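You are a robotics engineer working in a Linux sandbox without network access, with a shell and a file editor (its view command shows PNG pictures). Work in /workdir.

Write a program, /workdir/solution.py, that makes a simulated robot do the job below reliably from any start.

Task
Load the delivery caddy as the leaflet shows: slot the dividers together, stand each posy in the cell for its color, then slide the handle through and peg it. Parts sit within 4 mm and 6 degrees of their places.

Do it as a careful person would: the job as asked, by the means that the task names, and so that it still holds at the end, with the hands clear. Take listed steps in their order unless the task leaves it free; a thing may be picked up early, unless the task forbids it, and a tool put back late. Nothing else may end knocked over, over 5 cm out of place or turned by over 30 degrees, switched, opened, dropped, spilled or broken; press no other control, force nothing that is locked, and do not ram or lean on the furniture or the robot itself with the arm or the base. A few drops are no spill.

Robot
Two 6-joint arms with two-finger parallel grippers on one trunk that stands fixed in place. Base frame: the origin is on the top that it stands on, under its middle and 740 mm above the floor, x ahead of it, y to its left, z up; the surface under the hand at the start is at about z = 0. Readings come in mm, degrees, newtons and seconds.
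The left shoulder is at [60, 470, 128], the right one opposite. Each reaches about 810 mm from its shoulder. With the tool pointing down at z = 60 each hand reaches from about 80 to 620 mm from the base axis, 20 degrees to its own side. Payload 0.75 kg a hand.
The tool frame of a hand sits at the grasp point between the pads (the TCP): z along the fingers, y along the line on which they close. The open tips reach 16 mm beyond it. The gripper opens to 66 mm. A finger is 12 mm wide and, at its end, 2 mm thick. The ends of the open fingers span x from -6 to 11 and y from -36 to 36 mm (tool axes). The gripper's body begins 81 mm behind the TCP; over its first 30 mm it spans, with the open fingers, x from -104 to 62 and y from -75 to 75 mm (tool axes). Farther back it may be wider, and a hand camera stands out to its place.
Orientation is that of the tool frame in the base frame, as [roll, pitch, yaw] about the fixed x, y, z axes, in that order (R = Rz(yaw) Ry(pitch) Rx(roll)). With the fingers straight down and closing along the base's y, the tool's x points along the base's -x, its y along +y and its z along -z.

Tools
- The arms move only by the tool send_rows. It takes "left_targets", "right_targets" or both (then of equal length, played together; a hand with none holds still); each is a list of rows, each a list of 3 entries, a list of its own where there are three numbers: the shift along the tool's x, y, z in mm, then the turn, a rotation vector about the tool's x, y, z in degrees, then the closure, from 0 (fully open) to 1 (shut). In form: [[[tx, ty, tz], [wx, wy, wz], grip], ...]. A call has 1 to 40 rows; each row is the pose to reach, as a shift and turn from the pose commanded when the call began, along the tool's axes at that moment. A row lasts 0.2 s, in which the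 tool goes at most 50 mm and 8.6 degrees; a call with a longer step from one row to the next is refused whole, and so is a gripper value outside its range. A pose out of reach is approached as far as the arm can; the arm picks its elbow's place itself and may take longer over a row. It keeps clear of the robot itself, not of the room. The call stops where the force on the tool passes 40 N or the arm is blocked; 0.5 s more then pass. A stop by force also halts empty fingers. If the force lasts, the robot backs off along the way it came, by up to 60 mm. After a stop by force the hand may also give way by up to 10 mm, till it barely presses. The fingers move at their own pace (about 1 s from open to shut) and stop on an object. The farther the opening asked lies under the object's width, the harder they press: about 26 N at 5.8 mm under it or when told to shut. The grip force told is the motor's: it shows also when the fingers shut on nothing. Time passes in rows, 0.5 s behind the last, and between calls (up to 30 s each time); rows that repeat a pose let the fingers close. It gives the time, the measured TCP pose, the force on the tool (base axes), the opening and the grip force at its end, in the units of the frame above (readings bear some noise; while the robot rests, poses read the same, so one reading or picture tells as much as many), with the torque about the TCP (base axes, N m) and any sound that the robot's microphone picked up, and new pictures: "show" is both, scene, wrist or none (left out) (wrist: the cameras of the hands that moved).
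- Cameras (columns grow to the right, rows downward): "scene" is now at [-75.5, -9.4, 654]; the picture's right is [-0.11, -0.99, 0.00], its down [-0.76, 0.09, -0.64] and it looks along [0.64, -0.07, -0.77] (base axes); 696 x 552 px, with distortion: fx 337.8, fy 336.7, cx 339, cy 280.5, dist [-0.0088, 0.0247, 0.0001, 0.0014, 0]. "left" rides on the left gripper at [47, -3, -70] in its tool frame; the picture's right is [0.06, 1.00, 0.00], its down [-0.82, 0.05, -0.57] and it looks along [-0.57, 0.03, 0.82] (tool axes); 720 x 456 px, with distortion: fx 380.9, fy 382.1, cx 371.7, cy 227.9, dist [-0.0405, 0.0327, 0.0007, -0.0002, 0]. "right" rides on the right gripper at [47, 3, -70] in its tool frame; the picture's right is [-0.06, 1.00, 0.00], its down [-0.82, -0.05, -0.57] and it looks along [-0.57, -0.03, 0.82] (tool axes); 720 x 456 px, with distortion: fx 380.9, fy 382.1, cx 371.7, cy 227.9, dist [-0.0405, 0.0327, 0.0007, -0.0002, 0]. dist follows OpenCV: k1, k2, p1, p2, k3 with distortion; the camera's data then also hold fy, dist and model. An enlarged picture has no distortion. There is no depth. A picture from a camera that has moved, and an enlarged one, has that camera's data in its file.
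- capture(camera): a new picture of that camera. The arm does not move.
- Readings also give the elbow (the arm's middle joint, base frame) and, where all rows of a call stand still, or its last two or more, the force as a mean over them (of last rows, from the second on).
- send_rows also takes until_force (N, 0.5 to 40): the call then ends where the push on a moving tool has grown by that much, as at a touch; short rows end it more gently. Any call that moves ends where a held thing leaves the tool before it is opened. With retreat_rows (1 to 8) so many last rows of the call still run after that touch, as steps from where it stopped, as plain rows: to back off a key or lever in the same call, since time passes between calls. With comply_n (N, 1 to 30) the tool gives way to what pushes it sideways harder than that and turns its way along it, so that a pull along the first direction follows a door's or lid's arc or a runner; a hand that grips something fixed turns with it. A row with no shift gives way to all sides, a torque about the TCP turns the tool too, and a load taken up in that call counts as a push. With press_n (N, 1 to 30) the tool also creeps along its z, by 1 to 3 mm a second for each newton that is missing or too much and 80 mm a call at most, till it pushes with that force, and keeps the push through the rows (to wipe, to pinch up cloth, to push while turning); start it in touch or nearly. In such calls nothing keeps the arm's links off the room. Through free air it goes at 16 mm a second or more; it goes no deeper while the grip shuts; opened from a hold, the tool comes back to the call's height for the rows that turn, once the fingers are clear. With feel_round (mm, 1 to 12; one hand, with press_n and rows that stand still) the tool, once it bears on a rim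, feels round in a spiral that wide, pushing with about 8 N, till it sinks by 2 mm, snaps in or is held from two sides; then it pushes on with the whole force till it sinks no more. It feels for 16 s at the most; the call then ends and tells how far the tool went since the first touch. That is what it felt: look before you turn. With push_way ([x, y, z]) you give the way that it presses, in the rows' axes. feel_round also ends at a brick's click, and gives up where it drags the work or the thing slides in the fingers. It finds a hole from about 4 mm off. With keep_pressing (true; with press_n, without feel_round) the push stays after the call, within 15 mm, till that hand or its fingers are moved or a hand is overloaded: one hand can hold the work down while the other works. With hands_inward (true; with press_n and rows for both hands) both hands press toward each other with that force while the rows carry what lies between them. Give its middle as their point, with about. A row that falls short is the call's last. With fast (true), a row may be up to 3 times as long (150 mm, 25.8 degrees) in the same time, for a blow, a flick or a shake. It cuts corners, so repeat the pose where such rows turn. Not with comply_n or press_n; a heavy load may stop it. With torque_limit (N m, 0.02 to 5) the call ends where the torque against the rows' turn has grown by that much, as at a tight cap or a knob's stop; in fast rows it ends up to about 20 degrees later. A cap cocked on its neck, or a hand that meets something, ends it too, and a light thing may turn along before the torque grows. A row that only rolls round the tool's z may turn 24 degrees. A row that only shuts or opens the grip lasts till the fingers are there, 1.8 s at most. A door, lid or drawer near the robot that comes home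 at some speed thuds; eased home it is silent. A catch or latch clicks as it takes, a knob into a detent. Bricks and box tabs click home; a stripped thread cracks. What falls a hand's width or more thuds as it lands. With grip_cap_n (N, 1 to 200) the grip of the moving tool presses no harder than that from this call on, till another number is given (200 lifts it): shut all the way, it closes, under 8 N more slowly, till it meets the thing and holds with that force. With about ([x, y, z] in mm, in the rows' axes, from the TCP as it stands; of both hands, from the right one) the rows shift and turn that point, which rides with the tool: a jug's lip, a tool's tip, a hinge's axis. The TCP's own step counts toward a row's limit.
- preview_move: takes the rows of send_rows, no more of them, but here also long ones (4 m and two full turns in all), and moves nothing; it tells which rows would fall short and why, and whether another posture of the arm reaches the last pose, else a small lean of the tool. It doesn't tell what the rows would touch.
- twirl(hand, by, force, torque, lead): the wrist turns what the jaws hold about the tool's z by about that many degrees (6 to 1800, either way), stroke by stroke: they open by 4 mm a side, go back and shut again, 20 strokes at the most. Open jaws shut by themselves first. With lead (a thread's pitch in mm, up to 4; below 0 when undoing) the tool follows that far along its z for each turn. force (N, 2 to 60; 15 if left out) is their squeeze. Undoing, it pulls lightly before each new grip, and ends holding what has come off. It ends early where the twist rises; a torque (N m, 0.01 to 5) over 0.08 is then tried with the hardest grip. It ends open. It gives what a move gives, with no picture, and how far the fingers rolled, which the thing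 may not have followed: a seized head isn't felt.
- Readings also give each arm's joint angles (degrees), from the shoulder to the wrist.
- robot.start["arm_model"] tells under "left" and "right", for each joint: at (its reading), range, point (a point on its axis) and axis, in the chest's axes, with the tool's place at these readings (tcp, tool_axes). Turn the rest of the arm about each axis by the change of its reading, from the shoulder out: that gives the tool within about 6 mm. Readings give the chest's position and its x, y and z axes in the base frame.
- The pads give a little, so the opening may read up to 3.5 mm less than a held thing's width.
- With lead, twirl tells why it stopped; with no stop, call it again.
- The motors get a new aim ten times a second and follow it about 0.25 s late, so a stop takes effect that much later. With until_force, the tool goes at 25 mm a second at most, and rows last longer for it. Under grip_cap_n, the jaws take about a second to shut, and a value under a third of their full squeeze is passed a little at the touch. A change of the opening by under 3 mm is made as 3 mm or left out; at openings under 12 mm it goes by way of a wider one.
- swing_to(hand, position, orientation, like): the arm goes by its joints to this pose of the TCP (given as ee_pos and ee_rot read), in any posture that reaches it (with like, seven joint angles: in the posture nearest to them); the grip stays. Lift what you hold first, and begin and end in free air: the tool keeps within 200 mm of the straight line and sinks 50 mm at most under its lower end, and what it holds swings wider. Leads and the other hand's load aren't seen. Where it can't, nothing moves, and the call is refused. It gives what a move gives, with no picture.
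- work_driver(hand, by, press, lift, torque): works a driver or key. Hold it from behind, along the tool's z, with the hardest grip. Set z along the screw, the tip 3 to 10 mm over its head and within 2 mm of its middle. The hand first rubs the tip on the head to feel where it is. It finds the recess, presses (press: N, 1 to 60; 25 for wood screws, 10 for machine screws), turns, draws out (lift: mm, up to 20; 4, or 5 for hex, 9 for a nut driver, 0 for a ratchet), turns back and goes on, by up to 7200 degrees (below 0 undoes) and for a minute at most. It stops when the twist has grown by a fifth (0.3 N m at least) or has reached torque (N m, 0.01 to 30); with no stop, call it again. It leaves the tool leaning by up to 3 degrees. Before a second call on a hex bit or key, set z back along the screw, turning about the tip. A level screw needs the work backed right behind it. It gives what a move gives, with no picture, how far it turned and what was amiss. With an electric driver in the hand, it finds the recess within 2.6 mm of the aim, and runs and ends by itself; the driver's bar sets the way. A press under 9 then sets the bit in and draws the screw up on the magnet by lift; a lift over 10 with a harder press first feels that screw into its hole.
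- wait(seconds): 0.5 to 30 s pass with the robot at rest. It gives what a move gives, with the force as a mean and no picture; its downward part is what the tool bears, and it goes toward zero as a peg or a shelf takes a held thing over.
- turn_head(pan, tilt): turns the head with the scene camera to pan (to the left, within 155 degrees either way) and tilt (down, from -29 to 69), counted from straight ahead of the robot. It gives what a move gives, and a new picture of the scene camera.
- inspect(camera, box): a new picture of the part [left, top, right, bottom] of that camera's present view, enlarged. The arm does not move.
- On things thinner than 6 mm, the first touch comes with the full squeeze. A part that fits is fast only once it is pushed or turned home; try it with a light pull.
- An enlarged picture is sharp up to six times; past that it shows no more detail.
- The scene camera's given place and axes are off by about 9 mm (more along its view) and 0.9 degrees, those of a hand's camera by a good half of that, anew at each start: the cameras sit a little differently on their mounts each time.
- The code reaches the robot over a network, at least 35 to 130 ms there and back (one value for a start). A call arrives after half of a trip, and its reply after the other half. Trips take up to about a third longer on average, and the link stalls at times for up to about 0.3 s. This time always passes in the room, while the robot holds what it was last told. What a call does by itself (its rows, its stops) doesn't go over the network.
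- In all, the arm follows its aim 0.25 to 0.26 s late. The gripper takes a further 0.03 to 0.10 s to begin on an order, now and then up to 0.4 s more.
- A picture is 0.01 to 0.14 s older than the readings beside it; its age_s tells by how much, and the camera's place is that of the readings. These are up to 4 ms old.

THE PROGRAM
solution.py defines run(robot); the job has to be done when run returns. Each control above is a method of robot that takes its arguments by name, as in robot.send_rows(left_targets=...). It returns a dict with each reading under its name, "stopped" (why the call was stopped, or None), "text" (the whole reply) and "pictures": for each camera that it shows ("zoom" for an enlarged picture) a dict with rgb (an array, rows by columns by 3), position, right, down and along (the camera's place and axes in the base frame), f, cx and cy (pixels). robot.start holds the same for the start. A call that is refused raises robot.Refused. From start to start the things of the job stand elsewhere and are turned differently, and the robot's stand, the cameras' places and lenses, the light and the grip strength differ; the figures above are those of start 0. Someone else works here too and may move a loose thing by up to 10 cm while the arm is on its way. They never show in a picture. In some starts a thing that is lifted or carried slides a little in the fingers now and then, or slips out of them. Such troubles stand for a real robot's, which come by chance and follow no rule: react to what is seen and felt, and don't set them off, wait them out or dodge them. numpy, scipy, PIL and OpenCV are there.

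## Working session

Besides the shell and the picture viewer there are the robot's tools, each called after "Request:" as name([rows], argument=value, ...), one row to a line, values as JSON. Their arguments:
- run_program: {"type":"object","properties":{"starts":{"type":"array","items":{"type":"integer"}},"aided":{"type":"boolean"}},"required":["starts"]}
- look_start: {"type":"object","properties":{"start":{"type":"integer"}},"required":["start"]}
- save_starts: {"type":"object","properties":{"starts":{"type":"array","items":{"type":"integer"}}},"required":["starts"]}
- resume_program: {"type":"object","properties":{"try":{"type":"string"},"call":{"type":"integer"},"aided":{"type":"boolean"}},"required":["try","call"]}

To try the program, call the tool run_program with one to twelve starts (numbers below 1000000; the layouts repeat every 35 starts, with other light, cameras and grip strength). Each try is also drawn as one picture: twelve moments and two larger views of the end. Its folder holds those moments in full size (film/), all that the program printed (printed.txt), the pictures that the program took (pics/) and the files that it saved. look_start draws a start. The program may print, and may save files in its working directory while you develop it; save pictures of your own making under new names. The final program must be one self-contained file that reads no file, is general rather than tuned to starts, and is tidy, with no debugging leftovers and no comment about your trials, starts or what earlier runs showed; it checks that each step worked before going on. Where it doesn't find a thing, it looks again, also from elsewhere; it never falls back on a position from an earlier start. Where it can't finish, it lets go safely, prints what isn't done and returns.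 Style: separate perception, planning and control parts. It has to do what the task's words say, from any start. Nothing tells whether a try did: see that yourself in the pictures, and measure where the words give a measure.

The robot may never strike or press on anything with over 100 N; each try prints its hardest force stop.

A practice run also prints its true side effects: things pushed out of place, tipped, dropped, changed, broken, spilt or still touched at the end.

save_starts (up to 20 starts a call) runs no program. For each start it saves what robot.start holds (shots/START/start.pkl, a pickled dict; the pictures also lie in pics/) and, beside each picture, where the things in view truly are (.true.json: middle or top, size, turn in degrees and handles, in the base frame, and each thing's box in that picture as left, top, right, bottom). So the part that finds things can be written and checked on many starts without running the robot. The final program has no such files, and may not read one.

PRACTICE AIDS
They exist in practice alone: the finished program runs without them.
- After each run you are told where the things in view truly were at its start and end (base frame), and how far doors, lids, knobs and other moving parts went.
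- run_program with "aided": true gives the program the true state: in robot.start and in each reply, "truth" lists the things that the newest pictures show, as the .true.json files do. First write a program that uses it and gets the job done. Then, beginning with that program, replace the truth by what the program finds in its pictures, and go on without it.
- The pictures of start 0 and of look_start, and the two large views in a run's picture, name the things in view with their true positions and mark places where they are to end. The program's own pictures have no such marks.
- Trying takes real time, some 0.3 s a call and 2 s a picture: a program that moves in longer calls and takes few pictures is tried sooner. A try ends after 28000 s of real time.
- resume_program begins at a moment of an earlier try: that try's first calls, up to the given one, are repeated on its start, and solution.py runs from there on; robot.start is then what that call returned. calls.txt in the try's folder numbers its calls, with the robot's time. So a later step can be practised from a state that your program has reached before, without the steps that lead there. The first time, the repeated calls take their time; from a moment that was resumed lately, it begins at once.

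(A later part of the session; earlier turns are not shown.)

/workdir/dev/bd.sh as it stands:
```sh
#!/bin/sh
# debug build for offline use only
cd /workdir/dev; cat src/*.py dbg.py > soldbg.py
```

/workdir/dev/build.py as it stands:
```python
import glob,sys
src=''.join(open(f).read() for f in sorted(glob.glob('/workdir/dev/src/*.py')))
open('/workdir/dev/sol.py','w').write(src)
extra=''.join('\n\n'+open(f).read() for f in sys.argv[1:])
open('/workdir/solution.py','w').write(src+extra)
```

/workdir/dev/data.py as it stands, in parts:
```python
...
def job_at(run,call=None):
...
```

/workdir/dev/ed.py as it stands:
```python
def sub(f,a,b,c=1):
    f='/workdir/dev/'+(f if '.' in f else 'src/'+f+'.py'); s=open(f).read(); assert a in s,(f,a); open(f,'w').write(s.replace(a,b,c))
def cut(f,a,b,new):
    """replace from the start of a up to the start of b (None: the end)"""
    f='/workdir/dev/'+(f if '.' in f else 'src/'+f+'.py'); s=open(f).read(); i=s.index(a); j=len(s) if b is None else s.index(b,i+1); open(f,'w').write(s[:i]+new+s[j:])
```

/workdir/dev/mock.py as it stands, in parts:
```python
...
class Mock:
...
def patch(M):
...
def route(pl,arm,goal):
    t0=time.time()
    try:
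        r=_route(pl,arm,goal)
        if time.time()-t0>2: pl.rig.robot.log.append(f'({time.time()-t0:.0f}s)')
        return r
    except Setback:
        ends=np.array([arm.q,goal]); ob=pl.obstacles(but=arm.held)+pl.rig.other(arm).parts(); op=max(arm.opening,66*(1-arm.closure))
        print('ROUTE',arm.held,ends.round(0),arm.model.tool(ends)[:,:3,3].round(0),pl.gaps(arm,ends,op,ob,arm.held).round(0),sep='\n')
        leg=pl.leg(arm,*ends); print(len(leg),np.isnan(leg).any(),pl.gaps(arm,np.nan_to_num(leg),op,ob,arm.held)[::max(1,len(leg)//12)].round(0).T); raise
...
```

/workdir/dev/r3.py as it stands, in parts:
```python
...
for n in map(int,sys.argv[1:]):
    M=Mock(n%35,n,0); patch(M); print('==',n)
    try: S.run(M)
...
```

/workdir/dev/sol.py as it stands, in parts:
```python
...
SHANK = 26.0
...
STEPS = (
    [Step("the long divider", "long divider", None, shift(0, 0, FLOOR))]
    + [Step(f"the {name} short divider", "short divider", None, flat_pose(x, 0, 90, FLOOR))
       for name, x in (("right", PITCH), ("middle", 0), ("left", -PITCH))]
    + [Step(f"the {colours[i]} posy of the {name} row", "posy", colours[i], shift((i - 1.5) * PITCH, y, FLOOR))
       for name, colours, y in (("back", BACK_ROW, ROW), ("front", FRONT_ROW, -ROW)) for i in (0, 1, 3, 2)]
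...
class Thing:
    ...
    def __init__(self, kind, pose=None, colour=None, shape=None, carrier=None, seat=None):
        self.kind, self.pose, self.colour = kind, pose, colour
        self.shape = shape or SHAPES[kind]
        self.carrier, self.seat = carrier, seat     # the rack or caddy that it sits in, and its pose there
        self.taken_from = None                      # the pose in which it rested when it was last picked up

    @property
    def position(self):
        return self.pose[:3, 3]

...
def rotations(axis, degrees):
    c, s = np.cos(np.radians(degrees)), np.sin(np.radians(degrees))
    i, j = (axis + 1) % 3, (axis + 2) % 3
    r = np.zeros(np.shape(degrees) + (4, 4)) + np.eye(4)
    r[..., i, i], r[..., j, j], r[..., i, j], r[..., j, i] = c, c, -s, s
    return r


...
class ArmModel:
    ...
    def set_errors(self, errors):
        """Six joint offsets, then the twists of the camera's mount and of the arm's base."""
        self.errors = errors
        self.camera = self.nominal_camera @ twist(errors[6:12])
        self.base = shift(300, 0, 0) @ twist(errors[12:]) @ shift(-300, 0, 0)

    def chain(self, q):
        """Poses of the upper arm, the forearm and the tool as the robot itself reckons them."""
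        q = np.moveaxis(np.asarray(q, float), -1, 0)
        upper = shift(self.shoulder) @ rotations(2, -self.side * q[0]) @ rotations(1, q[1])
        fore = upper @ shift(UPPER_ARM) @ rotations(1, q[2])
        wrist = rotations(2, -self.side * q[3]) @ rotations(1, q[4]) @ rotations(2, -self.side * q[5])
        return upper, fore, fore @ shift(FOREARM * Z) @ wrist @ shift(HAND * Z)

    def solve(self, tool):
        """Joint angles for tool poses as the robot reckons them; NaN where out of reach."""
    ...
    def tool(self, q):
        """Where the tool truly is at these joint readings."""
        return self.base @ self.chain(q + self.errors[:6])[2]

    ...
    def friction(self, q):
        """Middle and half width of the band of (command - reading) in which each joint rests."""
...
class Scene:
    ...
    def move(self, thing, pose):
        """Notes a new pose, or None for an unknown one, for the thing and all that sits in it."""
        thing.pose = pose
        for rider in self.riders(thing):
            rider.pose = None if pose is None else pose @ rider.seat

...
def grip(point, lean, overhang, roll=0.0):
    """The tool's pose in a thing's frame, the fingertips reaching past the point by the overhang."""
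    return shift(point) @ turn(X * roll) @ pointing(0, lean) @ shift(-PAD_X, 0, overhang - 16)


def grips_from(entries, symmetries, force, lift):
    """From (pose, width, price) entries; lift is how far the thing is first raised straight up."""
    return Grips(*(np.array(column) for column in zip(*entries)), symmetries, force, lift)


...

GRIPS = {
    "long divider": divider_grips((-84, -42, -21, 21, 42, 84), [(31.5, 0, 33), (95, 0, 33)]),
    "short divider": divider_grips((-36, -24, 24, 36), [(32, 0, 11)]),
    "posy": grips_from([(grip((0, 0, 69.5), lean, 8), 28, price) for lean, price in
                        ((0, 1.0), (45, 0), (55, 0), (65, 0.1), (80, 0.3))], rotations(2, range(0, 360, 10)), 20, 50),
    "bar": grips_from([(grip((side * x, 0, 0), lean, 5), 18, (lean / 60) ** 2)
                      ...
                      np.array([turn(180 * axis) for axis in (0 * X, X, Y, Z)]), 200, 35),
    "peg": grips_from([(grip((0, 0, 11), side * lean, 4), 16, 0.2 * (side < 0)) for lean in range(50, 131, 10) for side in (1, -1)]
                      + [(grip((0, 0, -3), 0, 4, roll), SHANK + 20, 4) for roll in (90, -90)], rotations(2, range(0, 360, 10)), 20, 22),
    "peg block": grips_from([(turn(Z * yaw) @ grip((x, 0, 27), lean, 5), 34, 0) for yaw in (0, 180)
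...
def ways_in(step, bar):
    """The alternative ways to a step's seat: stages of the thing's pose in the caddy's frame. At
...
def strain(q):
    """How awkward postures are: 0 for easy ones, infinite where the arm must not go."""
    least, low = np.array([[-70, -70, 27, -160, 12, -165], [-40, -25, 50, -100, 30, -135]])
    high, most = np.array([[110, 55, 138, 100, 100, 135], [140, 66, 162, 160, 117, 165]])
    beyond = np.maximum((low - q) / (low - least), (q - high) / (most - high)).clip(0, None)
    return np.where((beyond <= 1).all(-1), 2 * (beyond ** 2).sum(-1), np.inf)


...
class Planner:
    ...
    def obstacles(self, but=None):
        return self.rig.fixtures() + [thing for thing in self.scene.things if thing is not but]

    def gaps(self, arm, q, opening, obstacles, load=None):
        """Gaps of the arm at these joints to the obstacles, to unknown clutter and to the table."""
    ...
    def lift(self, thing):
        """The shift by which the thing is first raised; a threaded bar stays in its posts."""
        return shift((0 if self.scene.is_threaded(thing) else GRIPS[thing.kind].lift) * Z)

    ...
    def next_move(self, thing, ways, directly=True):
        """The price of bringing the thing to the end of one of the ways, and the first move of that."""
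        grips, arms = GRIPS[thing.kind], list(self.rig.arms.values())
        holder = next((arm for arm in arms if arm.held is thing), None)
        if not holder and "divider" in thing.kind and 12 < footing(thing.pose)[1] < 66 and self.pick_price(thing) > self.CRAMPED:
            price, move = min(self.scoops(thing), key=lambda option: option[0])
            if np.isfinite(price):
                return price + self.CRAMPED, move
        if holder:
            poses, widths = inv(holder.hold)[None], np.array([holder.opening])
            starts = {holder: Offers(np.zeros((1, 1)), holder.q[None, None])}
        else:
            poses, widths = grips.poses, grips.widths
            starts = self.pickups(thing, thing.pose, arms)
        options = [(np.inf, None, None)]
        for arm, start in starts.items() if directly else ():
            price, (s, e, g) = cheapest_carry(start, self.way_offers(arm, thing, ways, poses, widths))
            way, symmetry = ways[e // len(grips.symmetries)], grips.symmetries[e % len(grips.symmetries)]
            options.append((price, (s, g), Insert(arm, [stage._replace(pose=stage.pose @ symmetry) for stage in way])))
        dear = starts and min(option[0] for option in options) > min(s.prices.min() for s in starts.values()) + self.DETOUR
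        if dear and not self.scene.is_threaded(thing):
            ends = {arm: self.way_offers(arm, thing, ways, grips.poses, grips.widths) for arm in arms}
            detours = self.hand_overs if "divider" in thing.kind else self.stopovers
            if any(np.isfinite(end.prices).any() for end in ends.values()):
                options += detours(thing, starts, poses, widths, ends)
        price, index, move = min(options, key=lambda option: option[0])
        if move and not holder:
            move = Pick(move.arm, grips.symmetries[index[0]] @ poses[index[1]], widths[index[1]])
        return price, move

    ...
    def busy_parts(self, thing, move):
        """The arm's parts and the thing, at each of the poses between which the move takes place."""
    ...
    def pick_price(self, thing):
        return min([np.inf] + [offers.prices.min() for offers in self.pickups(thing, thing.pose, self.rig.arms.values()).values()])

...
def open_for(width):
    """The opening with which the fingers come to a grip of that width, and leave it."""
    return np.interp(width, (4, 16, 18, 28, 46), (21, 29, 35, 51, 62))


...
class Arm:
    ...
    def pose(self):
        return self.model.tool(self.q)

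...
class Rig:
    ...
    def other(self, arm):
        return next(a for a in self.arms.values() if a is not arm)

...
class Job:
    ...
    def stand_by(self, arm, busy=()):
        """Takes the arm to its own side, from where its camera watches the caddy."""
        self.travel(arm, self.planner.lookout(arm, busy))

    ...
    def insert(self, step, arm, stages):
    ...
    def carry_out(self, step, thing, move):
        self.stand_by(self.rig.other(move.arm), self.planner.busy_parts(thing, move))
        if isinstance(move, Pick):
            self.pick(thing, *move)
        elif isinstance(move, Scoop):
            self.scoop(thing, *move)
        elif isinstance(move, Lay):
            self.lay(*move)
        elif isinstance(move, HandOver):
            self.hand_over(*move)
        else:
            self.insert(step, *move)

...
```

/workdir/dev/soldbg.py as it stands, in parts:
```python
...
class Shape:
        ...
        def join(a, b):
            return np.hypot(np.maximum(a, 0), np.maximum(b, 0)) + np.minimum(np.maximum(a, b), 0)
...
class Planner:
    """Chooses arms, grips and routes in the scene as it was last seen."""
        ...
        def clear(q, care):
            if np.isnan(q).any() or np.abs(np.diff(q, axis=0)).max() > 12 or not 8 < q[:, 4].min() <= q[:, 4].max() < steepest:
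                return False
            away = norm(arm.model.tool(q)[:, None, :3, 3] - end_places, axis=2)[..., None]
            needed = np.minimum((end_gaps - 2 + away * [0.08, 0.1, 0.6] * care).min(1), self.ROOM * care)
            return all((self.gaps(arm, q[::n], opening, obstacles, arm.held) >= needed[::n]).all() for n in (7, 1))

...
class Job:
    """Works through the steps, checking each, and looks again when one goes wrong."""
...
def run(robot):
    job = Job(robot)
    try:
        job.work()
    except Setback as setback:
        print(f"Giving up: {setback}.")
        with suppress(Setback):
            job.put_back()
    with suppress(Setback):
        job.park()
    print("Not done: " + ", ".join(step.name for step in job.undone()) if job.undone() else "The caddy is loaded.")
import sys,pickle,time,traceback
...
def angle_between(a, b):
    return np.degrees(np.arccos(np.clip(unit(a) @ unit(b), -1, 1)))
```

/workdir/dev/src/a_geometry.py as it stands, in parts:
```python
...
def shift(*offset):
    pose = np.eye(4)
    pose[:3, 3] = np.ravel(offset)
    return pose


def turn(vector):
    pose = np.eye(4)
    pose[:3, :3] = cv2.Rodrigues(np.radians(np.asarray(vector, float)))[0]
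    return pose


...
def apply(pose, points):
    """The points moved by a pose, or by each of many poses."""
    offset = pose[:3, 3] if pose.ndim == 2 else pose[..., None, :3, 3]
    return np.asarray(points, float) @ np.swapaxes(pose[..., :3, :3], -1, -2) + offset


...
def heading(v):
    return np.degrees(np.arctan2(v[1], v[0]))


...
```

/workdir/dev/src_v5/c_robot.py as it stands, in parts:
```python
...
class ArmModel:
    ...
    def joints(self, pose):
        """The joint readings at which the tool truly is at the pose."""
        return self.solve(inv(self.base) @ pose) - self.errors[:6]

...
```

```bash
cd /workdir/dev; ./bd.sh; cat mock.py | head -60; grep -l "states.pkl\|restore(" *.py; cat w9.py | head -30
```

```text
"""perception-free mock: tests planning and logic"""
from data import *
import soldbg as S
class Mock:
    Refused=RuntimeError
    def __init__(s,n,seed=0,trouble=0):
        st=pickle.load(open(f'/workdir/shots/{n}/start.pkl','rb')); s.start=st; s.r={k:v for k,v in st.items() if k!='pictures'}; s.r['text']=''
        (_,s.v,T),=shots([n]); s.v.pose=camera_from_caddy(s.v,T[0],[6,6,12,1,1,1]).pose; s.T=T; s.rng=np.random.default_rng(seed); s.trouble=trouble
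        s.cmd={}; s.rows=0; s.log=[]; s.true={}; s.grip={}
    def setq(s,h):
        a=s.job.rig.arms[h]; qc=a.model.solve(s.cmd[h]); assert not np.isnan(qc).any(),'unreachable'
        m,hf=a.model.friction(qc); q=np.clip(np.delete(s.r[h+'_joint angles'],2),qc-m-hf,qc-m+hf); P=a.model.chain(q)[2]
        s.r=dict(s.r); s.r[h+'_ee_pos']=P[:3,3]; s.r[h+'_ee_rot']=Rotation.from_matrix(P[:3,:3]).as_euler('xyz',degrees=True); s.r[h+'_joint angles']=np.insert(q,2,0)
        if h in s.grip: s.true[s.grip[h][0]]=P@s.grip[h][1]
        return P
    def swing_to(s,hand,position,orientation,like):
        P=shift(position); P[:3,:3]=Rotation.from_euler('xyz',orientation,degrees=True).as_matrix(); s.cmd[hand]=P; s.setq(hand); s.r['stopped']=None; return s.r
    def turn_head(s,pan,tilt): return dict(s.r,pictures=s.start['pictures'])
    def drop(s,t,near,rest,spread):
        for i in range(2000):
            P=flat_pose(*(near[:2]+s.rng.normal(size=2)*(spread+i*.3)),s.rng.uniform(0,360))@rest
            oth=[Thing(o.kind,p) for o,p in s.true.items() if o is not t]+s.job.rig.fixtures(); c=apply(P,t.shape.balls[:,:3])
            if clearance(c,t.shape.balls[:,3],oth)>8 and (s.job.scene.clutter.distance(c)-t.shape.balls[:,3]).min()>5: s.true[t]=P; return
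    def send_rows(s,left_targets=None,right_targets=None,**k):
        h='left' if left_targets else 'right'; c0=s.cmd[h]; s.r['stopped']=None
        for t,w,g in left_targets or right_targets:
            s.cmd[h]=c0@twist(np.r_[t,w]); P=s.setq(h); s.rows+=1
            if g<1: s.grip.pop(h,None); s.r[h+'_opening']=66*(1-g)
            elif h not in s.grip:
                o0=s.r[h+'_opening']; s.r[h+'_opening']=0; line=apply(P,[(PAD_X,y,z) for y in np.arange(-int(o0/2)-.5,o0/2) for z in (10,15)])
                for th,p in s.true.items():
                    n=(th.shape.distance(apply(inv(p),line))<0).reshape(-1,2).any(1).sum()
                    if n and th.kind in GRIPS: s.grip[h]=(th,inv(P)@p); s.r[h+'_opening']=n-(th.kind=='posy')*2
            elif s.trouble and len(left_targets or right_targets)>8 and s.rng.random()<s.trouble:
                th=s.grip.pop(h)[0]; s.drop(th,P[:3,3],LOOKS[th.kind].rests[-1 if th.kind!='peg' else 0],30); s.r[h+'_opening']=0; s.r['stopped']='left'; s.log.append(f'[drop {th}]'); break
        return s.r
def patch(M):
    def update(sc,view=None,anew=False):
        if not M.true:
            T=list(M.T)
            for t in sc.kit:
                o=next((o for o in T if str(o)==str(t)),None)
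                if o: T.remove(o); M.true[t]=o.pose
        for t,p in M.true.items():
            if t.carrier is None and t not in sc.rig.held(): sc.move(t,p)
    def survey(sc):
        update(sc)
        if not sc.surveyed: sc.clutter.carve(M.v,sc.things); sc.surveyed=True
    def find(sc,views,t,*a,**k):
        if norm(M.true[t][:3,3]-t.position)>15: return False
        sc.move(t,M.true[t]); return True
    Scene.update,Scene.survey,Scene.find=update,survey,find; Scene.glance=lambda *a:None; Scene.caddy_views=lambda *a:[0]
    Rig.look=Rig.panorama=lambda *a,**k:None
    def cal(job,arm):
        ps=job.planner.viewpoints(arm,job.scene.caddy.position+50*Z,(240,400))
        for q in ps[:3]: job.travel(arm,q)
        job.stand_by(arm)
    Job.calibrate=cal
_i=Job.__init__
def init(j,r): _i(j,r); r.job=j
_t.py
c4.py
data.py
e5.py
p8.py
trace.py
w7.py
w9.py
from data import *
for run in sorted(glob.glob('/workdir/runs/'+sys.argv[1]+'/states.pkl')):
    S_,_=pickle.load(open(run,'rb')); run=run.split('/')[3]; seen=[]
    for c in S_:
        if not any(p is not None and k is None and footing(p)[1]>12 and p[2,3]<45 for p,s,k in S_[c]['kit'][-4:]): continue
        job=job_at(run,c); sc=job.scene
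        for d in [t for t in sc.kit[-4:] if t.pose is not None and t.carrier is None and t not in job.rig.held() and footing(t.pose)[1]>12]:
            if job.rig.held() or sc.kit[1].pose is None or any(norm(d.position-p)<15 for p in seen): continue
            seen.append(d.position); P=job.planner; R=inv(sc.kit[1].pose); pr,m=P.next_move(d,ways_in(STEPS[d.kind[0]=='s'],None))
            print(run[:3],run[9:],c,str(d)[0],'lean',round(footing(d.pose)[1]),apply(R@d.pose,22*Z).round(0),'pick',round(P.pick_price(d),1),'->',round(pr,1),type(m).__name__,getattr(m,'width',''),flush=True)
```

```bash
cd /workdir/dev; cat > y2.py <<'E'
from data import *
for run,c in (('048_start2013',834),('048_start2013',902),('040_start2013',454),('039_start2013',434)):
    job=job_at(run,c); sc,P=job.scene,job.planner
    peg=min((t for t in sc.kit if t.kind=='peg'),key=lambda t:t.position[1]); g=GRIPS['peg']
    print(run,c,[(t.kind,t.position.round(1),round(heading(t.pose[:,0]),1)) for t in sc.kit[:3]],peg.position.round(1),peg.pose[:3,2].round(2),'pick',P.pick_price(peg))
    for arm in job.arms:
        carried=np.array([P.lift(peg)@peg.pose,peg.pose])@(g.symmetries[:,None]@g.poses)[:,:,None]
        paths=np.concatenate([carried,carried[:,:,-1:]@np.array([shift(-f*55*Z) for f in (.33,.66,1)])],2)
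        q=arm.model.joints(paths); slant=np.abs(paths[...,-1,2,1])
        fit=np.isfinite(strain(q).max(-1))&((paths@[0,0,-100,1])[...,2].min(-1)>50)&(slant<.6+paths[...,-1,2,3]/800)
        if not fit.any(): continue
        op=np.outer(open_for(np.broadcast_to(g.widths,fit.shape)[fit]),np.ones(5))
        G=P.gaps(arm,q[fit],op,P.obstacles(but=peg)).min(1); idx=np.argwhere(fit)
        for i in np.argsort(-np.minimum(G[:,0]+2,G[:,2]+1))[:4]:
            print('  ',arm.hand,idx[i],G[i].round(1),'slant',slant[fit][i].round(2),{t.kind:P.gaps(arm,q[fit][i],op[i],[t])[:,0].round(1).tolist() for t in sc.kit[:2]})
E
python3 y2.py; grep -n "FINGERS\b\|HAND_BODY\|PAD_X" src/c_robot.py; sed -n 1,45p src/c_robot.py
```

```text
048_start2013 834 [('caddy', array([338.9,  80.1,  -0. ]), np.float64(-88.1)), ('rack', array([396.7, 365.7,   2. ]), np.float64(1.1)), ('peg block', array([212.3, 363.2,   0.1]), np.float64(90.8))] [290.5 289.1   7.9] [0.78 0.63 0.  ] pick inf
   left [19  7] [ -2.2 117.7   0.3] slant 0.17 {'caddy': [7.6, 7.6, 7.2, 7.4, 8.6], 'rack': [10.3, -2.2, 6.4, 23.5, 25.0]}
   left [35 14] [ -2.2 190.6  -1. ] slant 0.17 {'caddy': [14.3, 8.3, 18.1, 24.1, 25.0], 'rack': [7.6, -2.2, 5.3, 18.8, 25.0]}
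   left [18 13] [ -2.3 181.5   2.2] slant 0.0 {'caddy': [0.4, 0.4, 0.4, -2.3, -2.1], 'rack': [9.5, -1.0, 7.5, 23.8, 25.0]}
   left [ 0 12] [ -2.3 164.    2.2] slant 0.0 {'caddy': [-0.2, -0.2, 0.9, -2.1, -2.3], 'rack': [9.5, -1.5, 7.5, 23.8, 25.0]}
048_start2013 902 [('caddy', array([338.9,  80.1,  -0. ]), np.float64(-88.2)), ('rack', array([396. , 365.2,   3. ]), np.float64(1.1)), ('peg block', array([212.1, 363. ,   0.5]), np.float64(90.7))] [290.5 289.2   7.8] [0.78 0.63 0.01] pick inf
   left [ 0 12] [ -2.3 164.2   2.2] slant 0.0 {'caddy': [-0.2, -0.2, 0.9, -2.1, -2.3], 'rack': [8.2, -2.2, 6.2, 22.5, 25.0]}
   left [18 13] [ -2.3 181.6   2.1] slant 0.0 {'caddy': [0.4, 0.4, 0.3, -2.3, -2.0], 'rack': [8.2, -1.6, 6.3, 22.5, 25.0]}
   left [18 11] [ -2.4 168.4   2.8] slant 0.0 {'caddy': [-0.4, -0.4, -1.9, -2.4, -2.2], 'rack': [8.0, -2.4, 5.0, 22.3, 25.0]}
   left [17 17] [ -1.8 156.7  -1.5] slant 0.17 {'caddy': [15.7, 5.0, 11.0, 13.2, 19.9], 'rack': [6.3, -1.8, 5.8, 17.6, 25.0]}
040_start2013 454 [('caddy', array([339. ,  80.1,  -0. ]), np.float64(-88.2)), ('rack', array([397.4, 366. ,   1.1]), np.float64(1.1)), ('peg block', array([212. , 363. ,   0.6]), np.float64(90.7))] [290.5 289.2   7.9] [0.78 0.62 0.  ] pick 13.910263822465955
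   left [35 14] [ -1.5 190.3  -0.9] slant 0.17 {'caddy': [14.5, 8.5, 18.3, 24.4, 25.0], 'rack': [8.3, -1.5, 5.8, 19.5, 25.0]}
   left [17 15] [ -1.8 182.5  -1. ] slant 0.17 {'caddy': [14.4, 8.1, 18.5, 23.2, 25.0], 'rack': [8.3, -1.8, 5.8, 19.5, 25.0]}
   left [19  7] [ -2.  109.1   0.3] slant 0.17 {'caddy': [7.5, 7.5, 7.0, 7.2, 8.4], 'rack': [11.1, -2.0, 7.2, 24.3, 25.0]}
   left [ 0 12] [ -2.1 154.2   2.3] slant 0.0 {'caddy': [0.1, 0.1, 0.9, -2.0, -2.1], 'rack': [10.3, -1.4, 8.1, 24.5, 25.0]}
039_start2013 434 [('caddy', array([339.5,  80.2,  -0. ]), np.float64(-88.3)), ('rack', array([397.3, 365.3,   0.4]), np.float64(0.7)), ('peg block', array([212.2, 362.9,   0.4]), np.float64(90.7))] [290.8 289.3   7.7] [0.78 0.62 0.  ] pick 12.874930722498041
   left [ 0 12] [ -1.6 144.4   2. ] slant 0.0 {'caddy': [0.7, 0.7, 1.1, -1.6, -1.6], 'rack': [10.6, -1.3, 8.4, 24.9, 25.0]}
   left [18 13] [ -1.8 144.3   2. ] slant 0.0 {'caddy': [1.3, 1.3, 0.5, -1.8, -1.4], 'rack': [10.6, -0.8, 8.5, 24.9, 25.0]}
   left [18 11] [ -1.8 147.2   2.7] slant 0.0 {'caddy': [-0.2, -0.2, -1.4, -1.8, -1.5], 'rack': [10.4, -1.6, 7.3, 24.6, 25.0]}
   left [19  7] [ -2.  117.5   0. ] slant 0.17 {'caddy': [7.5, 7.5, 7.0, 7.2, 8.2], 'rack': [11.5, -2.0, 7.5, 24.7, 25.0]}
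9:PAD_X = 2.5                     # the middle of the pads along the tool's x
34:FINGERS = {side: finger_shape(side) for side in (1, -1)}
35:HAND_BODY = hand_shape()
61:    fingers = [Thing("finger", tool @ shift(0, side * opening / 2, 0), shape=FINGERS[side]) for side in FINGERS]
62:    return fingers + [Thing("hand", tool, shape=HAND_BODY)]


# ======================================================================================
# The robot's model
# ======================================================================================
SHOULDER = np.array([60.0, 470.0, 128.0])
UPPER_ARM, FOREARM, HAND = np.array([59.55, 0.0, 300.0]), 300.0, 199.74
FULL_OPENING = 66.0
PAD_X = 2.5                     # the middle of the pads along the tool's x


def finger_shape(side):
    """Its frame is the tool's, shifted by half the opening. Sections: z, x from, x to, y from, y to."""
    sections = np.array([(16, -3, 8, 0, 2), (-42, -24, 23.5, 5.5, 26), (-55, -28, 28, 6.3, 27.5), (-72, -22, 22, 6.5, 27.5)])
    corners = [[(x, side * y, z) for x in (x0, x1) for y in (y0, y1)] for z, x0, x1, y0, y1 in sections]
    balls, blocks = [], []
    for z in (15, 11, 6, 0, -8, -17, -27, -38, -49, -60):
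        x0, x1, y0, y1 = (np.interp(-z, -sections[:, 0], column) for column in sections.T[1:])
        radius = (y1 - y0) / 2
        balls += [(x, side * (y0 + radius), z, radius) for x in np.linspace(x0 + 0.7 * radius, x1 - 0.7 * radius, 3)]
        blocks.append(block(x0, x1, side * y0, side * y1, z - 11, z + 1))
    return Shape([], [np.array(a + b) for a, b in zip(corners, corners[1:])], blocks, balls)


def hand_shape():
    rail, camera, housing = (-23, 27, -75, 75, -104, -73), (20, 62, -11, 11, -94, -70), (-106, -56, -22, 22, -135, -90)
    neck, wrist = (-58, 20, -19, 19, -135, -100), (-28, 28, -28, 28, -215, -135)
    bracket = (-39, -20, -19, 19, -104, -79)
    balls = (fill(rail, 12, 26) + fill(camera, 12, 20) + fill(housing, 15, 22) + fill(bracket, 13, 20)
             + fill(neck, 22, 36) + fill(wrist, 33, 30))
    return boxy_shape([rail, camera, housing, neck, wrist, bracket], balls)


FINGERS = {side: finger_shape(side) for side in (1, -1)}
HAND_BODY = hand_shape()
FOREARM_BODY = boxy_shape([(-26, 26, -50, 50, -25, 70), (-22, 22, -22, 22, 0, 230), (-30, 30, -32, 32, 200, 320)],
                          fill((0, 0, 0, 0, 60, 330), 38, 45))
UPPER_ARM_BODY = boxy_shape([(-22, 22, -50, 50, -25, 80), (-16, 16, -24, 24, 0, 300), (-22, 80, -48, 48, 250, 325)])
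ARM_FOOT = Shape([], [np.vstack([circle(82, z, 16) for z in (0, 90)])], [drum(108, 0, 4), drum(80, 0, 90), drum(60, 0, 260)])
CAMERA_POLE = Shape([], [np.vstack([circle(56, 0), circle(56, 12)]), cuboid(-150, 34, -32, 32, 0, 60)],
                    [drum(54, 0, 12), block(-60, 34, -32, 32, 0, 60), block(-200, 22, -24, 24, 0, 700)])
# Round its feet the robot refuses to put a hand, going by its own readings.
NO_GO = Shape([], ARM_FOOT.pieces, [block(60, 60, y, y, 0, 80) + drum(96, 0, 0) + globe(18, 0) for y in (470, -470)]
              + [block(-60, 34, -32, 32, 0, 60) + globe(12, 0), drum(66, 0, 20)])
```

```bash
cd /workdir; grep -A8 "plan peg \[291. 289" runs/040_start2013/out.txt | cut -c1-150; grep -A5 "plan peg \[291. 289" runs/039_start2013/out.txt | cut -c1-150
```

```text
  plan peg [291. 289.   8.] 18.6 Pick left lean 120 at -11 (8.2s) call 454
   find peg q0.96 n180 d [-0.4 -0.1  0.2 -0.1  0.1 -0.2]  o 73
   find peg q0.96 n155 d [-0. -0.  0. -0.  0.  0.]  o 74
   grip 661.7 left [293.  295.7  20.1] F [-6.6, 4.1, 13.1] o 14.8 16.4  
  plan peg [290. 291.  28.] 4.7 Lay left  (4.3s) call 462
   find peg q0.93 n87 d [-1.1 -0.2  1.  -0.3  0.1 -0.2]  o 75
  plan bar [231.  96.   9.] 8.6 Pick left lean 30 at 128 (4.6s) call 470
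   find bar q0.95 n635 d [-0.4 -0.   0.9  0.  -0.   0. ]  o 76
   find bar q0.98 n273 d [ 0.  -0.  -0.6  0.2  0.   0. ]  o 77
  plan peg [291. 289.   8.] 16.9 Pick left lean 110 at -12 (6.2s) call 434
   find peg q0.88 n158 d [-0.7  0.1  0.4 -0.   0.   0.3]  o 70
   find peg q0.91 n138 d [-0.1 -0.   0.1 -0.   0.  -0. ]  o 71
   grip 629.0 left [298.1 296.2  19.2] F [-2.3, 1.6, 0.9] o 14.8 20.1  
  plan peg [291. 290.  28.] 4.1 Lay left  (3.9s) call 443
   find caddy q0.93 n427 d [ 2.  -0.8 -0.   0.  -0.  -0.8]  o 72
```

```bash
cd /workdir/dev; sed -n 60,100p mock.py; cat runmock.sh; cat > y3.py <<'E'
# marginality: plans with the obstacles swollen by a margin
from mock import *
import soldbg as S, io, contextlib
margin=float(sys.argv[1]); _off=Planner.offers; _g=Planner.gaps
def offers(s,*a):
    s.gaps=lambda *b,**k:_g(s,*b,**k)-(margin,0,0)
    try: return _off(s,*a)
    finally: del s.gaps
Planner.offers=offers
nm=Planner.next_move; L=[]
def f(s,t,w,*a):
    r=nm(s,t,w,*a)
    if r[0]>11: L.append(f'{t.kind}:{type(r[1]).__name__}:{r[0]:.0f}')
    return r
Planner.next_move=f; Job.SETBACKS=2
for n in map(int,sys.argv[2:]):
    L.clear(); M=Mock(n,n,0); patch(M); b=io.StringIO(); t0=time.time()
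    with contextlib.redirect_stdout(b): S.run(M)
    print(n,b.getvalue().strip().replace('\n',' ').replace('The caddy is loaded.','ok')[:110],' '.join(L[:8]),f'{time.time()-t0:.0f}s',flush=True)
E
(python3 y3.py 1.5 $(seq 0 2 34) > y3a.txt 2>&1 &  python3 y3.py 1.5 $(seq 1 2 33) > y3b.txt 2>&1; wait); sort -n y3a.txt y3b.txt
```

```text
def init(j,r): _i(j,r); r.job=j
Job.__init__=init
for name,tag in (('pick',lambda t,a,*r:a.hand[0].upper()+(f'{abs(r[0][0,3]):.0f}'+(f'@{(inv(a.rig.robot.job.scene.caddy.pose)@t.pose@r[0])[0,3]:.0f}' if t.position[2]>100 else '') if t.kind=='bar' else '')),('lay',lambda a,p:'_'+(f'[{norm(apply(p,a.held.shape.corners)-apply(a.held.taken_from,a.held.shape.corners),axis=1).max():.0f}mm]' if a.held.kind=='bar' else '')),('hand_over',lambda *a:'h'),('insert',lambda *a:' ')):
    def mk(f,tag):
        def g(j,*a): j.rig.robot.log.append(tag(*a)); return f(j,*a)
        return g
    setattr(Job,name,mk(getattr(Job,name),tag))
_route=Planner.route
def route(pl,arm,goal):
    t0=time.time()
    try:
        r=_route(pl,arm,goal)
        if time.time()-t0>2: pl.rig.robot.log.append(f'({time.time()-t0:.0f}s)')
        return r
    except Setback:
        ends=np.array([arm.q,goal]); ob=pl.obstacles(but=arm.held)+pl.rig.other(arm).parts(); op=max(arm.opening,66*(1-arm.closure))
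        print('ROUTE',arm.held,ends.round(0),arm.model.tool(ends)[:,:3,3].round(0),pl.gaps(arm,ends,op,ob,arm.held).round(0),sep='\n')
        leg=pl.leg(arm,*ends); print(len(leg),np.isnan(leg).any(),pl.gaps(arm,np.nan_to_num(leg),op,ob,arm.held)[::max(1,len(leg)//12)].round(0).T); raise
Planner.route=route
if __name__=='__main__':
    tr=float(sys.argv[1])
    for n in map(int,sys.argv[2:]):
        M=Mock(n%35,n,tr); patch(M); t0=time.time(); S.print=lambda *a:M.log.append('<'+' '.join(map(str,a))[:90]+'>')
        try: S.run(M)
        except Exception: M.log.append(traceback.format_exc()[-700:])
        print(n,''.join(M.log),M.rows,f'{time.time()-t0:.0f}s',flush=True)
export OMP_NUM_THREADS=1 OPENBLAS_NUM_THREADS=1; python3 mock.py $1 $(seq $2 2 $3) > m1.txt 2>&1 & python3 mock.py $1 $(seq $(($2+1)) 2 $3) > m2.txt 2>&1; wait; cat m1.txt m2.txt | sort -n | sed 's/<The caddy is loaded.>/OK/' | cut -c1-${4:-150}
Still running in the background as job /tmp/bash_jobs.1000/80892242dcf8 (pid 21041).
```

```bash
cd /workdir/dev; sort -n y3a.txt y3b.txt | cut -c1-200 | grep -v "^[0-9]* ok  [0-9]*s$"; cat y3a.txt y3b.txt | wc -l
```

```text
12 Setback: the purple posy of the front row gets no nearer to its place. Setback: the purple posy of the front r  54s
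18 Setback: no way was found to bring the peg to its place. Setback: no way was found to bring the peg to its pla peg:NoneType:inf peg:NoneType:inf 15s
35
```

```bash
cd /workdir/dev; export OMP_NUM_THREADS=1 OPENBLAS_NUM_THREADS=1; cat > y4.py <<'E'
exec(open('y3.py').read().replace("if r[0]>11: L.append(f'{t.kind}:{type(r[1]).__name__}:{r[0]:.0f}')","if str(t)=='purple posy': print(t,t.position.round(),round(r[0],2),type(r[1]).__name__,r[1] and r[1].arm.hand,round(angle_between(r[1].grip[:3,2],-Z)) if isinstance(r[1],Pick) else '',file=sys.stderr)"))
E
(python3 y4.py 1.5 12 2>&1 | head -12 > y4a.txt & python3 y4.py 0 12 2>&1 | head -12 > y4b.txt; wait); cat y4a.txt; echo; cat y4b.txt
```

```text
purple posy [ 372. -311.    0.] 2.42 Pick right 45
purple posy [  -1. -322.    0.] 4.17 Pick right 45
purple posy [ 372. -311.   50.] 2.74 Insert right 
purple posy [  -1. -322.    0.] 8.89 Pick right 45
purple posy [  -1. -322.   50.] 8.02 Lay right 
purple posy [100. 165.  -1.] 4.74 Pick left 80
purple posy [100. 165.  49.] 8.83 Lay left 
purple posy [100. 165.  -1.] 4.74 Pick left 80
purple posy [100. 165.  49.] 8.83 Lay left 
purple posy [100. 165.  -1.] 4.74 Pick left 80
purple posy [100. 165.  49.] 8.84 Lay left 
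purple posy [100. 165.  -1.] 4.74 Pick left 80

purple posy [ 372. -311.    0.] 1.65 Pick right 45
purple posy [  -1. -322.    0.] 4.03 Pick right 45
purple posy [ 372. -311.   50.] 1.84 Insert right 
purple posy [  -1. -322.    0.] 7.53 Pick right 45
purple posy [  -1. -322.   50.] 6.75 Lay right 
purple posy [100. 165.  -1.] 3.47 Pick left 80
purple posy [100. 165.  49.] 2.49 Insert left 
12 ok  57s
```

```bash
cd /workdir/dev; export OMP_NUM_THREADS=1 OPENBLAS_NUM_THREADS=1; cat > _e.py <<'E'
from ed import *
sub('g_plan','''GRIPS = {
''','''def peg_grips():
    """By its head; close beside something, with the open fingers off centre; else from end to end."""
    head = [(grip((0, 0, 11), side * lean, 4), 16, 0.2 * (side < 0)) for lean in range(50, 131, 10) for side in (1, -1)]
    off_centre = [(grip((0, y, 11), side * lean, 4), 16, 2) for lean in (70, 90, 110) for side in (1, -1) for y in (3, -3)]
    ends = [(grip((0, 0, -3), 0, 4, roll), SHANK + 20, 4) for roll in (90, -90)]
    return grips_from(head + off_centre + ends, rotations(2, range(0, 360, 10)), 20, 22)


GRIPS = {
''')
sub('g_plan','''grips_from([(grip((0, 0, 11), side * lean, 4), 16, 0.2 * (side < 0)) for lean in range(50, 131, 10) for side in (1, -1)]
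                      + [(grip((0, 0, -3), 0, 4, roll), SHANK + 20, 4) for roll in (90, -90)], rotations(2, range(0, 360, 10)), 20, 22),''','peg_grips(),')
sub('g_plan','''                options += detours(thing, starts, poses, widths, ends)
''','''                surcharge = self.DETOUR * max(0, thing.detours - 1)     # so that it is not carried round in circles
                options += [(price + surcharge, *rest) for price, *rest in detours(thing, starts, poses, widths, ends)]
''')
sub('b_kit','''when it was last picked up
''','''when it was last picked up
        self.detours = 0                            # how often it has been set down or handed over on its way
''')
sub('i_job','''        self.stand_by(self.rig.other(move.arm), self.planner.busy_parts(thing, move))
''','''        self.stand_by(self.rig.other(move.arm), self.planner.busy_parts(thing, move))
        thing.detours += isinstance(move, (Lay, HandOver))
''')
E
python3 _e.py; ./bd.sh; cat > y5.py <<'E'
from data import *
import resource
for run,c in (('048_start2013',834),('048_start2013',902),('040_start2013',454),('039_start2013',434)):
    job=job_at(run,c); sc,P=job.scene,job.planner; t0=time.time()
    peg=min((t for t in sc.kit if t.kind=='peg'),key=lambda t:t.position[1])
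    pr,m=P.next_move(peg,ways_in(STEPS[-1],None),False)
    print(run,c,round(P.pick_price(peg),1),round(pr,1),P.gaps(m.arm,m.arm.model.joints(np.array([peg.pose@m.grip@shift(-z*Z) for z in (0,18,36,55)])),29,P.obstacles(but=peg)).min(0),f'{time.time()-t0:.0f}s',resource.getrusage(0).ru_maxrss//1024)
E
(python3 y3.py 1.5 12 18 > y4a.txt 2>&1 & python3 y5.py > y4b.txt 2>&1; wait); cat y4a.txt y4b.txt
```

```text
12 ok  62s
18 ok peg:Pick:18 41s
048_start2013 834 14.1 18.0 [ -1.26 153.2    3.73] 10s 236
Traceback (most recent call last):
  File "/workdir/dev/y5.py", line 7, in <module>
    print(run,c,round(P.pick_price(peg),1),round(pr,1),P.gaps(m.arm,m.arm.model.joints(np.array([peg.pose@m.grip@shift(-z*Z) for z in (0,18,36,55)])),29,P.obstacles(but=peg)).min(0),f'{time.time()-t0:.0f}s',resource.getrusage(0).ru_maxrss//1024)
                                                              ^^^^^
AttributeError: 'NoneType' object has no attribute 'arm'
```

```bash
cd /workdir/dev; export OMP_NUM_THREADS=1 OPENBLAS_NUM_THREADS=1; cat > y6.py <<'E'
from data import *
job=job_at('048_start2013',902); sc,P=job.scene,job.planner; arm=job.rig.arms['left']
peg=min((t for t in sc.kit if t.kind=='peg'),key=lambda t:t.position[1]); g=GRIPS['peg']
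print('peg in rack',apply(inv(sc.kit[1].pose)@peg.pose,[20*Z,0*Z,-26*Z]).round(1).tolist(),'in caddy',apply(inv(sc.kit[0].pose)@peg.pose,[20*Z,-26*Z]).round(1).tolist())
def best(poses,opening):
    poses=np.array(poses)
    carried=np.array([P.lift(peg)@peg.pose,peg.pose])@(g.symmetries[:,None]@poses)[:,:,None]
    paths=np.concatenate([carried,carried[:,:,-1:]@np.array([shift(-f*55*Z) for f in (.33,.66,1)])],2)
    q=arm.model.joints(paths); slant=np.abs(paths[...,-1,2,1])
    fit=np.isfinite(strain(q).max(-1))&((paths@[0,0,-100,1])[...,2].min(-1)>50)&(slant<.6+paths[...,-1,2,3]/800)
    G=P.gaps(arm,q[fit],np.full((fit.sum(),5),opening),P.obstacles(but=peg)).min(1); idx=np.argwhere(fit); i=np.where(G[:,2]>-1,G[:,0],-99).argmax()
    return G[i,[0,2]].round(1),idx[i]
L=[s*l for l in range(50,131,10) for s in (1,-1)]
for z,y,o,yaw,op in ((11,0,4,0,29),(11,3,4,0,29),(11,0,4,0,23),(7,0,4,0,29),(6,0,4,0,29),(7,3,4,0,29),(6,3,4,0,29),(6,2.5,4,0,29),(11,0,2,0,29),(11,0,4,20,29),(15,3,4,0,29)):
    print(z,y,o,yaw,op,*best([grip((0,s*y,z),l,o)@turn(s*yaw*Z) for l in L for s in (1,-1)],op))
print('ends',*best([grip((0,0,-3),l,4,r) for r in (90,-90) for l in (0,-20,20)],62))
E
python3 y6.py
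```

```text
peg in rack [[-91.1, -61.7, 5.2], [-106.9, -73.9, 5.2], [-127.5, -89.8, 5.1]] in caddy [[-222.6, -25.6, 7.9], [-194.9, -62.4, 7.6]]
11 0 4 0 29 [-2.3  2.2] [ 0 24]
11 3 4 0 29 [ 0.6 -1. ] [17 34]
11 0 4 0 23 [ 0.6 -1. ] [17 34]
7 0 4 0 29 [-0.6  0.2] [19 14]
6 0 4 0 29 [-0.4  0.2] [19 14]
7 3 4 0 29 [ 2.2 -0.9] [35 33]
6 3 4 0 29 [ 2.8 -1. ] [35 33]
6 2.5 4 0 29 [ 1.7 -0.7] [17 30]
11 0 2 0 29 [-1.1 -0. ] [17 34]
11 0 4 20 29 [0.9 0.7] [ 1 17]
15 3 4 0 29 [-1.9 -1. ] [17 34]
ends [-4.3  2.6] [24  1]
```

```bash
cd /workdir/dev; export OMP_NUM_THREADS=1 OPENBLAS_NUM_THREADS=1; cat > _e.py <<'E'
from ed import *
sub('g_plan','(grip((0, y, 11), side * lean, 4), 16, 2) for lean in (70, 90, 110) for','(grip((0, y, 7), side * lean, 4), 16, 3) for lean in (60, 90, 120) for')
E
python3 _e.py; ./bd.sh; (python3 y3.py 3 18 12 > y4a.txt 2>&1 & python3 y5.py > y4b.txt 2>&1; wait); cat y4a.txt y4b.txt
```

```text
18 ok peg:Pick:20 49s
12 ok posy:Pick:17 posy:Lay:16 posy:Pick:13 posy:Insert:13 peg:Pick:11 95s
048_start2013 834 6.3 11.1 [  2.25 179.23  -0.54] 10s 231
048_start2013 902 6.8 11.2 [  1.48 178.97  -0.6 ] 10s 253
040_start2013 454 6.0 9.9 [  0.88 147.63   3.79] 10s 267
039_start2013 434 5.7 9.6 [  1.16 147.29   3.52] 10s 284
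```

```bash
cd /workdir/dev; export OMP_NUM_THREADS=1 OPENBLAS_NUM_THREADS=1; grep -h "^calib" ../runs/048_*/out.txt | cut -c1-100 | head -6; sed -n 64,138p src/c_robot.py | grep -n "def \|errors" ; (python3 y3.py 3 $(seq 0 2 34) > y3a.txt 2>&1 &  python3 y3.py 3 $(seq 1 2 33) > y3b.txt 2>&1; wait) > /dev/null 2>&1 &
sleep 570
```

```text
calib [-0.2 -0.2  0.1  0.6  1.  -1.2 -3.6 -0.5  2.5 -0.6 -0.4  0.6  2.1 -4.2 -0.3 -0.   0.2  0.3] [0
calib [-0.1  0.4  0.2  0.9 -2.1  2.1  1.8 -1.9 -1.8  0.1  0.2  1.2 -3.2 -7.6  2.4  0.  -0.5  0. ] [0
calib [ 0.1  0.2  0.2  0.7  1.1 -0.5  2.7 -1.2  7.2 -0.3 -0.2 -0.1 18.1 -7.5  0.9  0.1 -0.3 -0.5] [1
calib [ -1.1  -0.1   0.3   4.6  -2.8  -1.4   0.4   3.5  -8.4  -0.3   0.3  -0.6   3.1 -16.7   3.6   0
calib [-0.9 -0.2 -0.   2.7 -0.7  0.9  0.2 -3.   6.8  0.5 -0.1 -0.6 -2.6 21.6  0.7 -0.2  0.2  0.7] [0
calib [ 0.9  0.5 -0.6 -3.2  0.2  1.  -0.6 -1.5  1.2 -0.7 -1.  -0.1 -0.9 20.5 -1.3 -0.2 -0.2  0.7] [1
3:    """Kinematics of one arm, with what its camera has shown about the errors of the readings.
8:    def __init__(self, hand, camera_in_tool):
13:        self.set_errors(np.zeros(18))
15:    def set_errors(self, errors):
17:        self.errors = errors
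18:        self.camera = self.nominal_camera @ twist(errors[6:12])
19:        self.base = shift(300, 0, 0) @ twist(errors[12:]) @ shift(-300, 0, 0)
21:    def chain(self, q):
29:    def solve(self, tool):
44:    def tool(self, q):
46:        return self.base @ self.chain(q + self.errors[:6])[2]
48:    def joints(self, pose):
50:        return self.solve(inv(self.base) @ pose) - self.errors[:6]
52:    def joints_of_picture(self, told_camera):
55:    def parts(self, q, opening):
57:        upper, fore, tool = (self.base @ link for link in self.chain(q + self.errors[:6]))
61:    def foot(self):
64:    def friction(self, q):
```

```bash
cd /workdir/dev; for i in $(seq 56); do pgrep -f "y3.py 3" >/dev/null || break; sleep 10; done; sort -n y3a.txt y3b.txt | cut -c1-200 | grep -v "^[0-9]* ok  [0-9]*s$"; cat y3a.txt y3b.txt | wc -l
```

```text
12 ok posy:Pick:17 posy:Lay:16 posy:Pick:13 posy:Insert:13 peg:Pick:11 89s
14 ok posy:Pick:18 53s
18 ok peg:Pick:20 47s
35
```

```bash
cd /workdir/dev; export OMP_NUM_THREADS=1 OPENBLAS_NUM_THREADS=1; cat > y7.py <<'E'
src=open('y3.py').read()
pre='''
import re
CAL=[]
for f_ in sorted(glob.glob('/workdir/runs/0[34]*/out.txt')):
    c=re.findall(r'^calib \\[([^]]*)\\]',open(f_).read(),re.M)
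    if len(c)==2 and len(c[0].split())==18: CAL.append([np.array(x.split(),float) for x in c])
def setq(s,h):
    a=s.job.rig.arms[h]; qc=a.model.solve(s.cmd[h]); assert not np.isnan(qc).any(),'unreachable'
    m,hf=a.model.friction(qc); q=np.clip(np.delete(s.r[h+'_joint angles'],2),qc-m-hf,qc-m+hf); P=a.model.chain(q)[2]
    s.r=dict(s.r); s.r[h+'_ee_pos']=P[:3,3]; s.r[h+'_ee_rot']=Rotation.from_matrix(P[:3,:3]).as_euler('xyz',degrees=True); s.r[h+'_joint angles']=np.insert(q,2,0)
    P=a.model.tool(q)
    if h in s.grip: s.true[s.grip[h][0]]=P@s.grip[h][1]
    return P
Mock.setq=setq
_fl=Job.first_look
def fl(j):
    _fl(j)
    for a,e in zip(j.arms,CAL[j.rig.robot.rng.integers(len(CAL))]): a.model.set_errors(np.r_[e[:12],e[12:]*(.3,.3,1,1,1,1)])
Job.first_look=fl
'''
exec(src.replace('for n in map',pre+'for n in map').replace('Mock(n,n,0)','Mock(n%35,n,0)'))
E
(python3 y7.py 1 $(seq 0 2 34) > y3a.txt 2>&1 &  python3 y7.py 1 $(seq 1 2 33) > y3b.txt 2>&1; wait) > /dev/null 2>&1 &
sleep 100; cat y3a.txt y3b.txt | cut -c1-200; sleep 460
```

```text
0 ok  50s
1 ok  22s
```

```bash
cd /workdir/dev; for i in $(seq 56); do pgrep -f "python3 y7.py" >/dev/null || break; sleep 10; done; sort -n y3a.txt y3b.txt | cut -c1-200 | grep -v "^[0-9]* ok  [0-9]*s$"; cat y3a.txt y3b.txt | wc -l
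```

```text
22
```

```bash
cd /workdir/dev; for i in $(seq 56); do [ $(cat y3a.txt y3b.txt | grep -c "s$") -ge 35 ] && break; sleep 10; done; sort -n y3a.txt y3b.txt | cut -c1-200 | grep -v "^[0-9]* ok  [0-9]*s$"; cat y3a.txt y3b.txt | wc -l; python3 build.py; python3 -m py_compile ../solution.py; cp ../solution.py v6_clean.py; diff v5_clean.py v6_clean.py | grep -c '^[<>]'
```

```text
35
35
```

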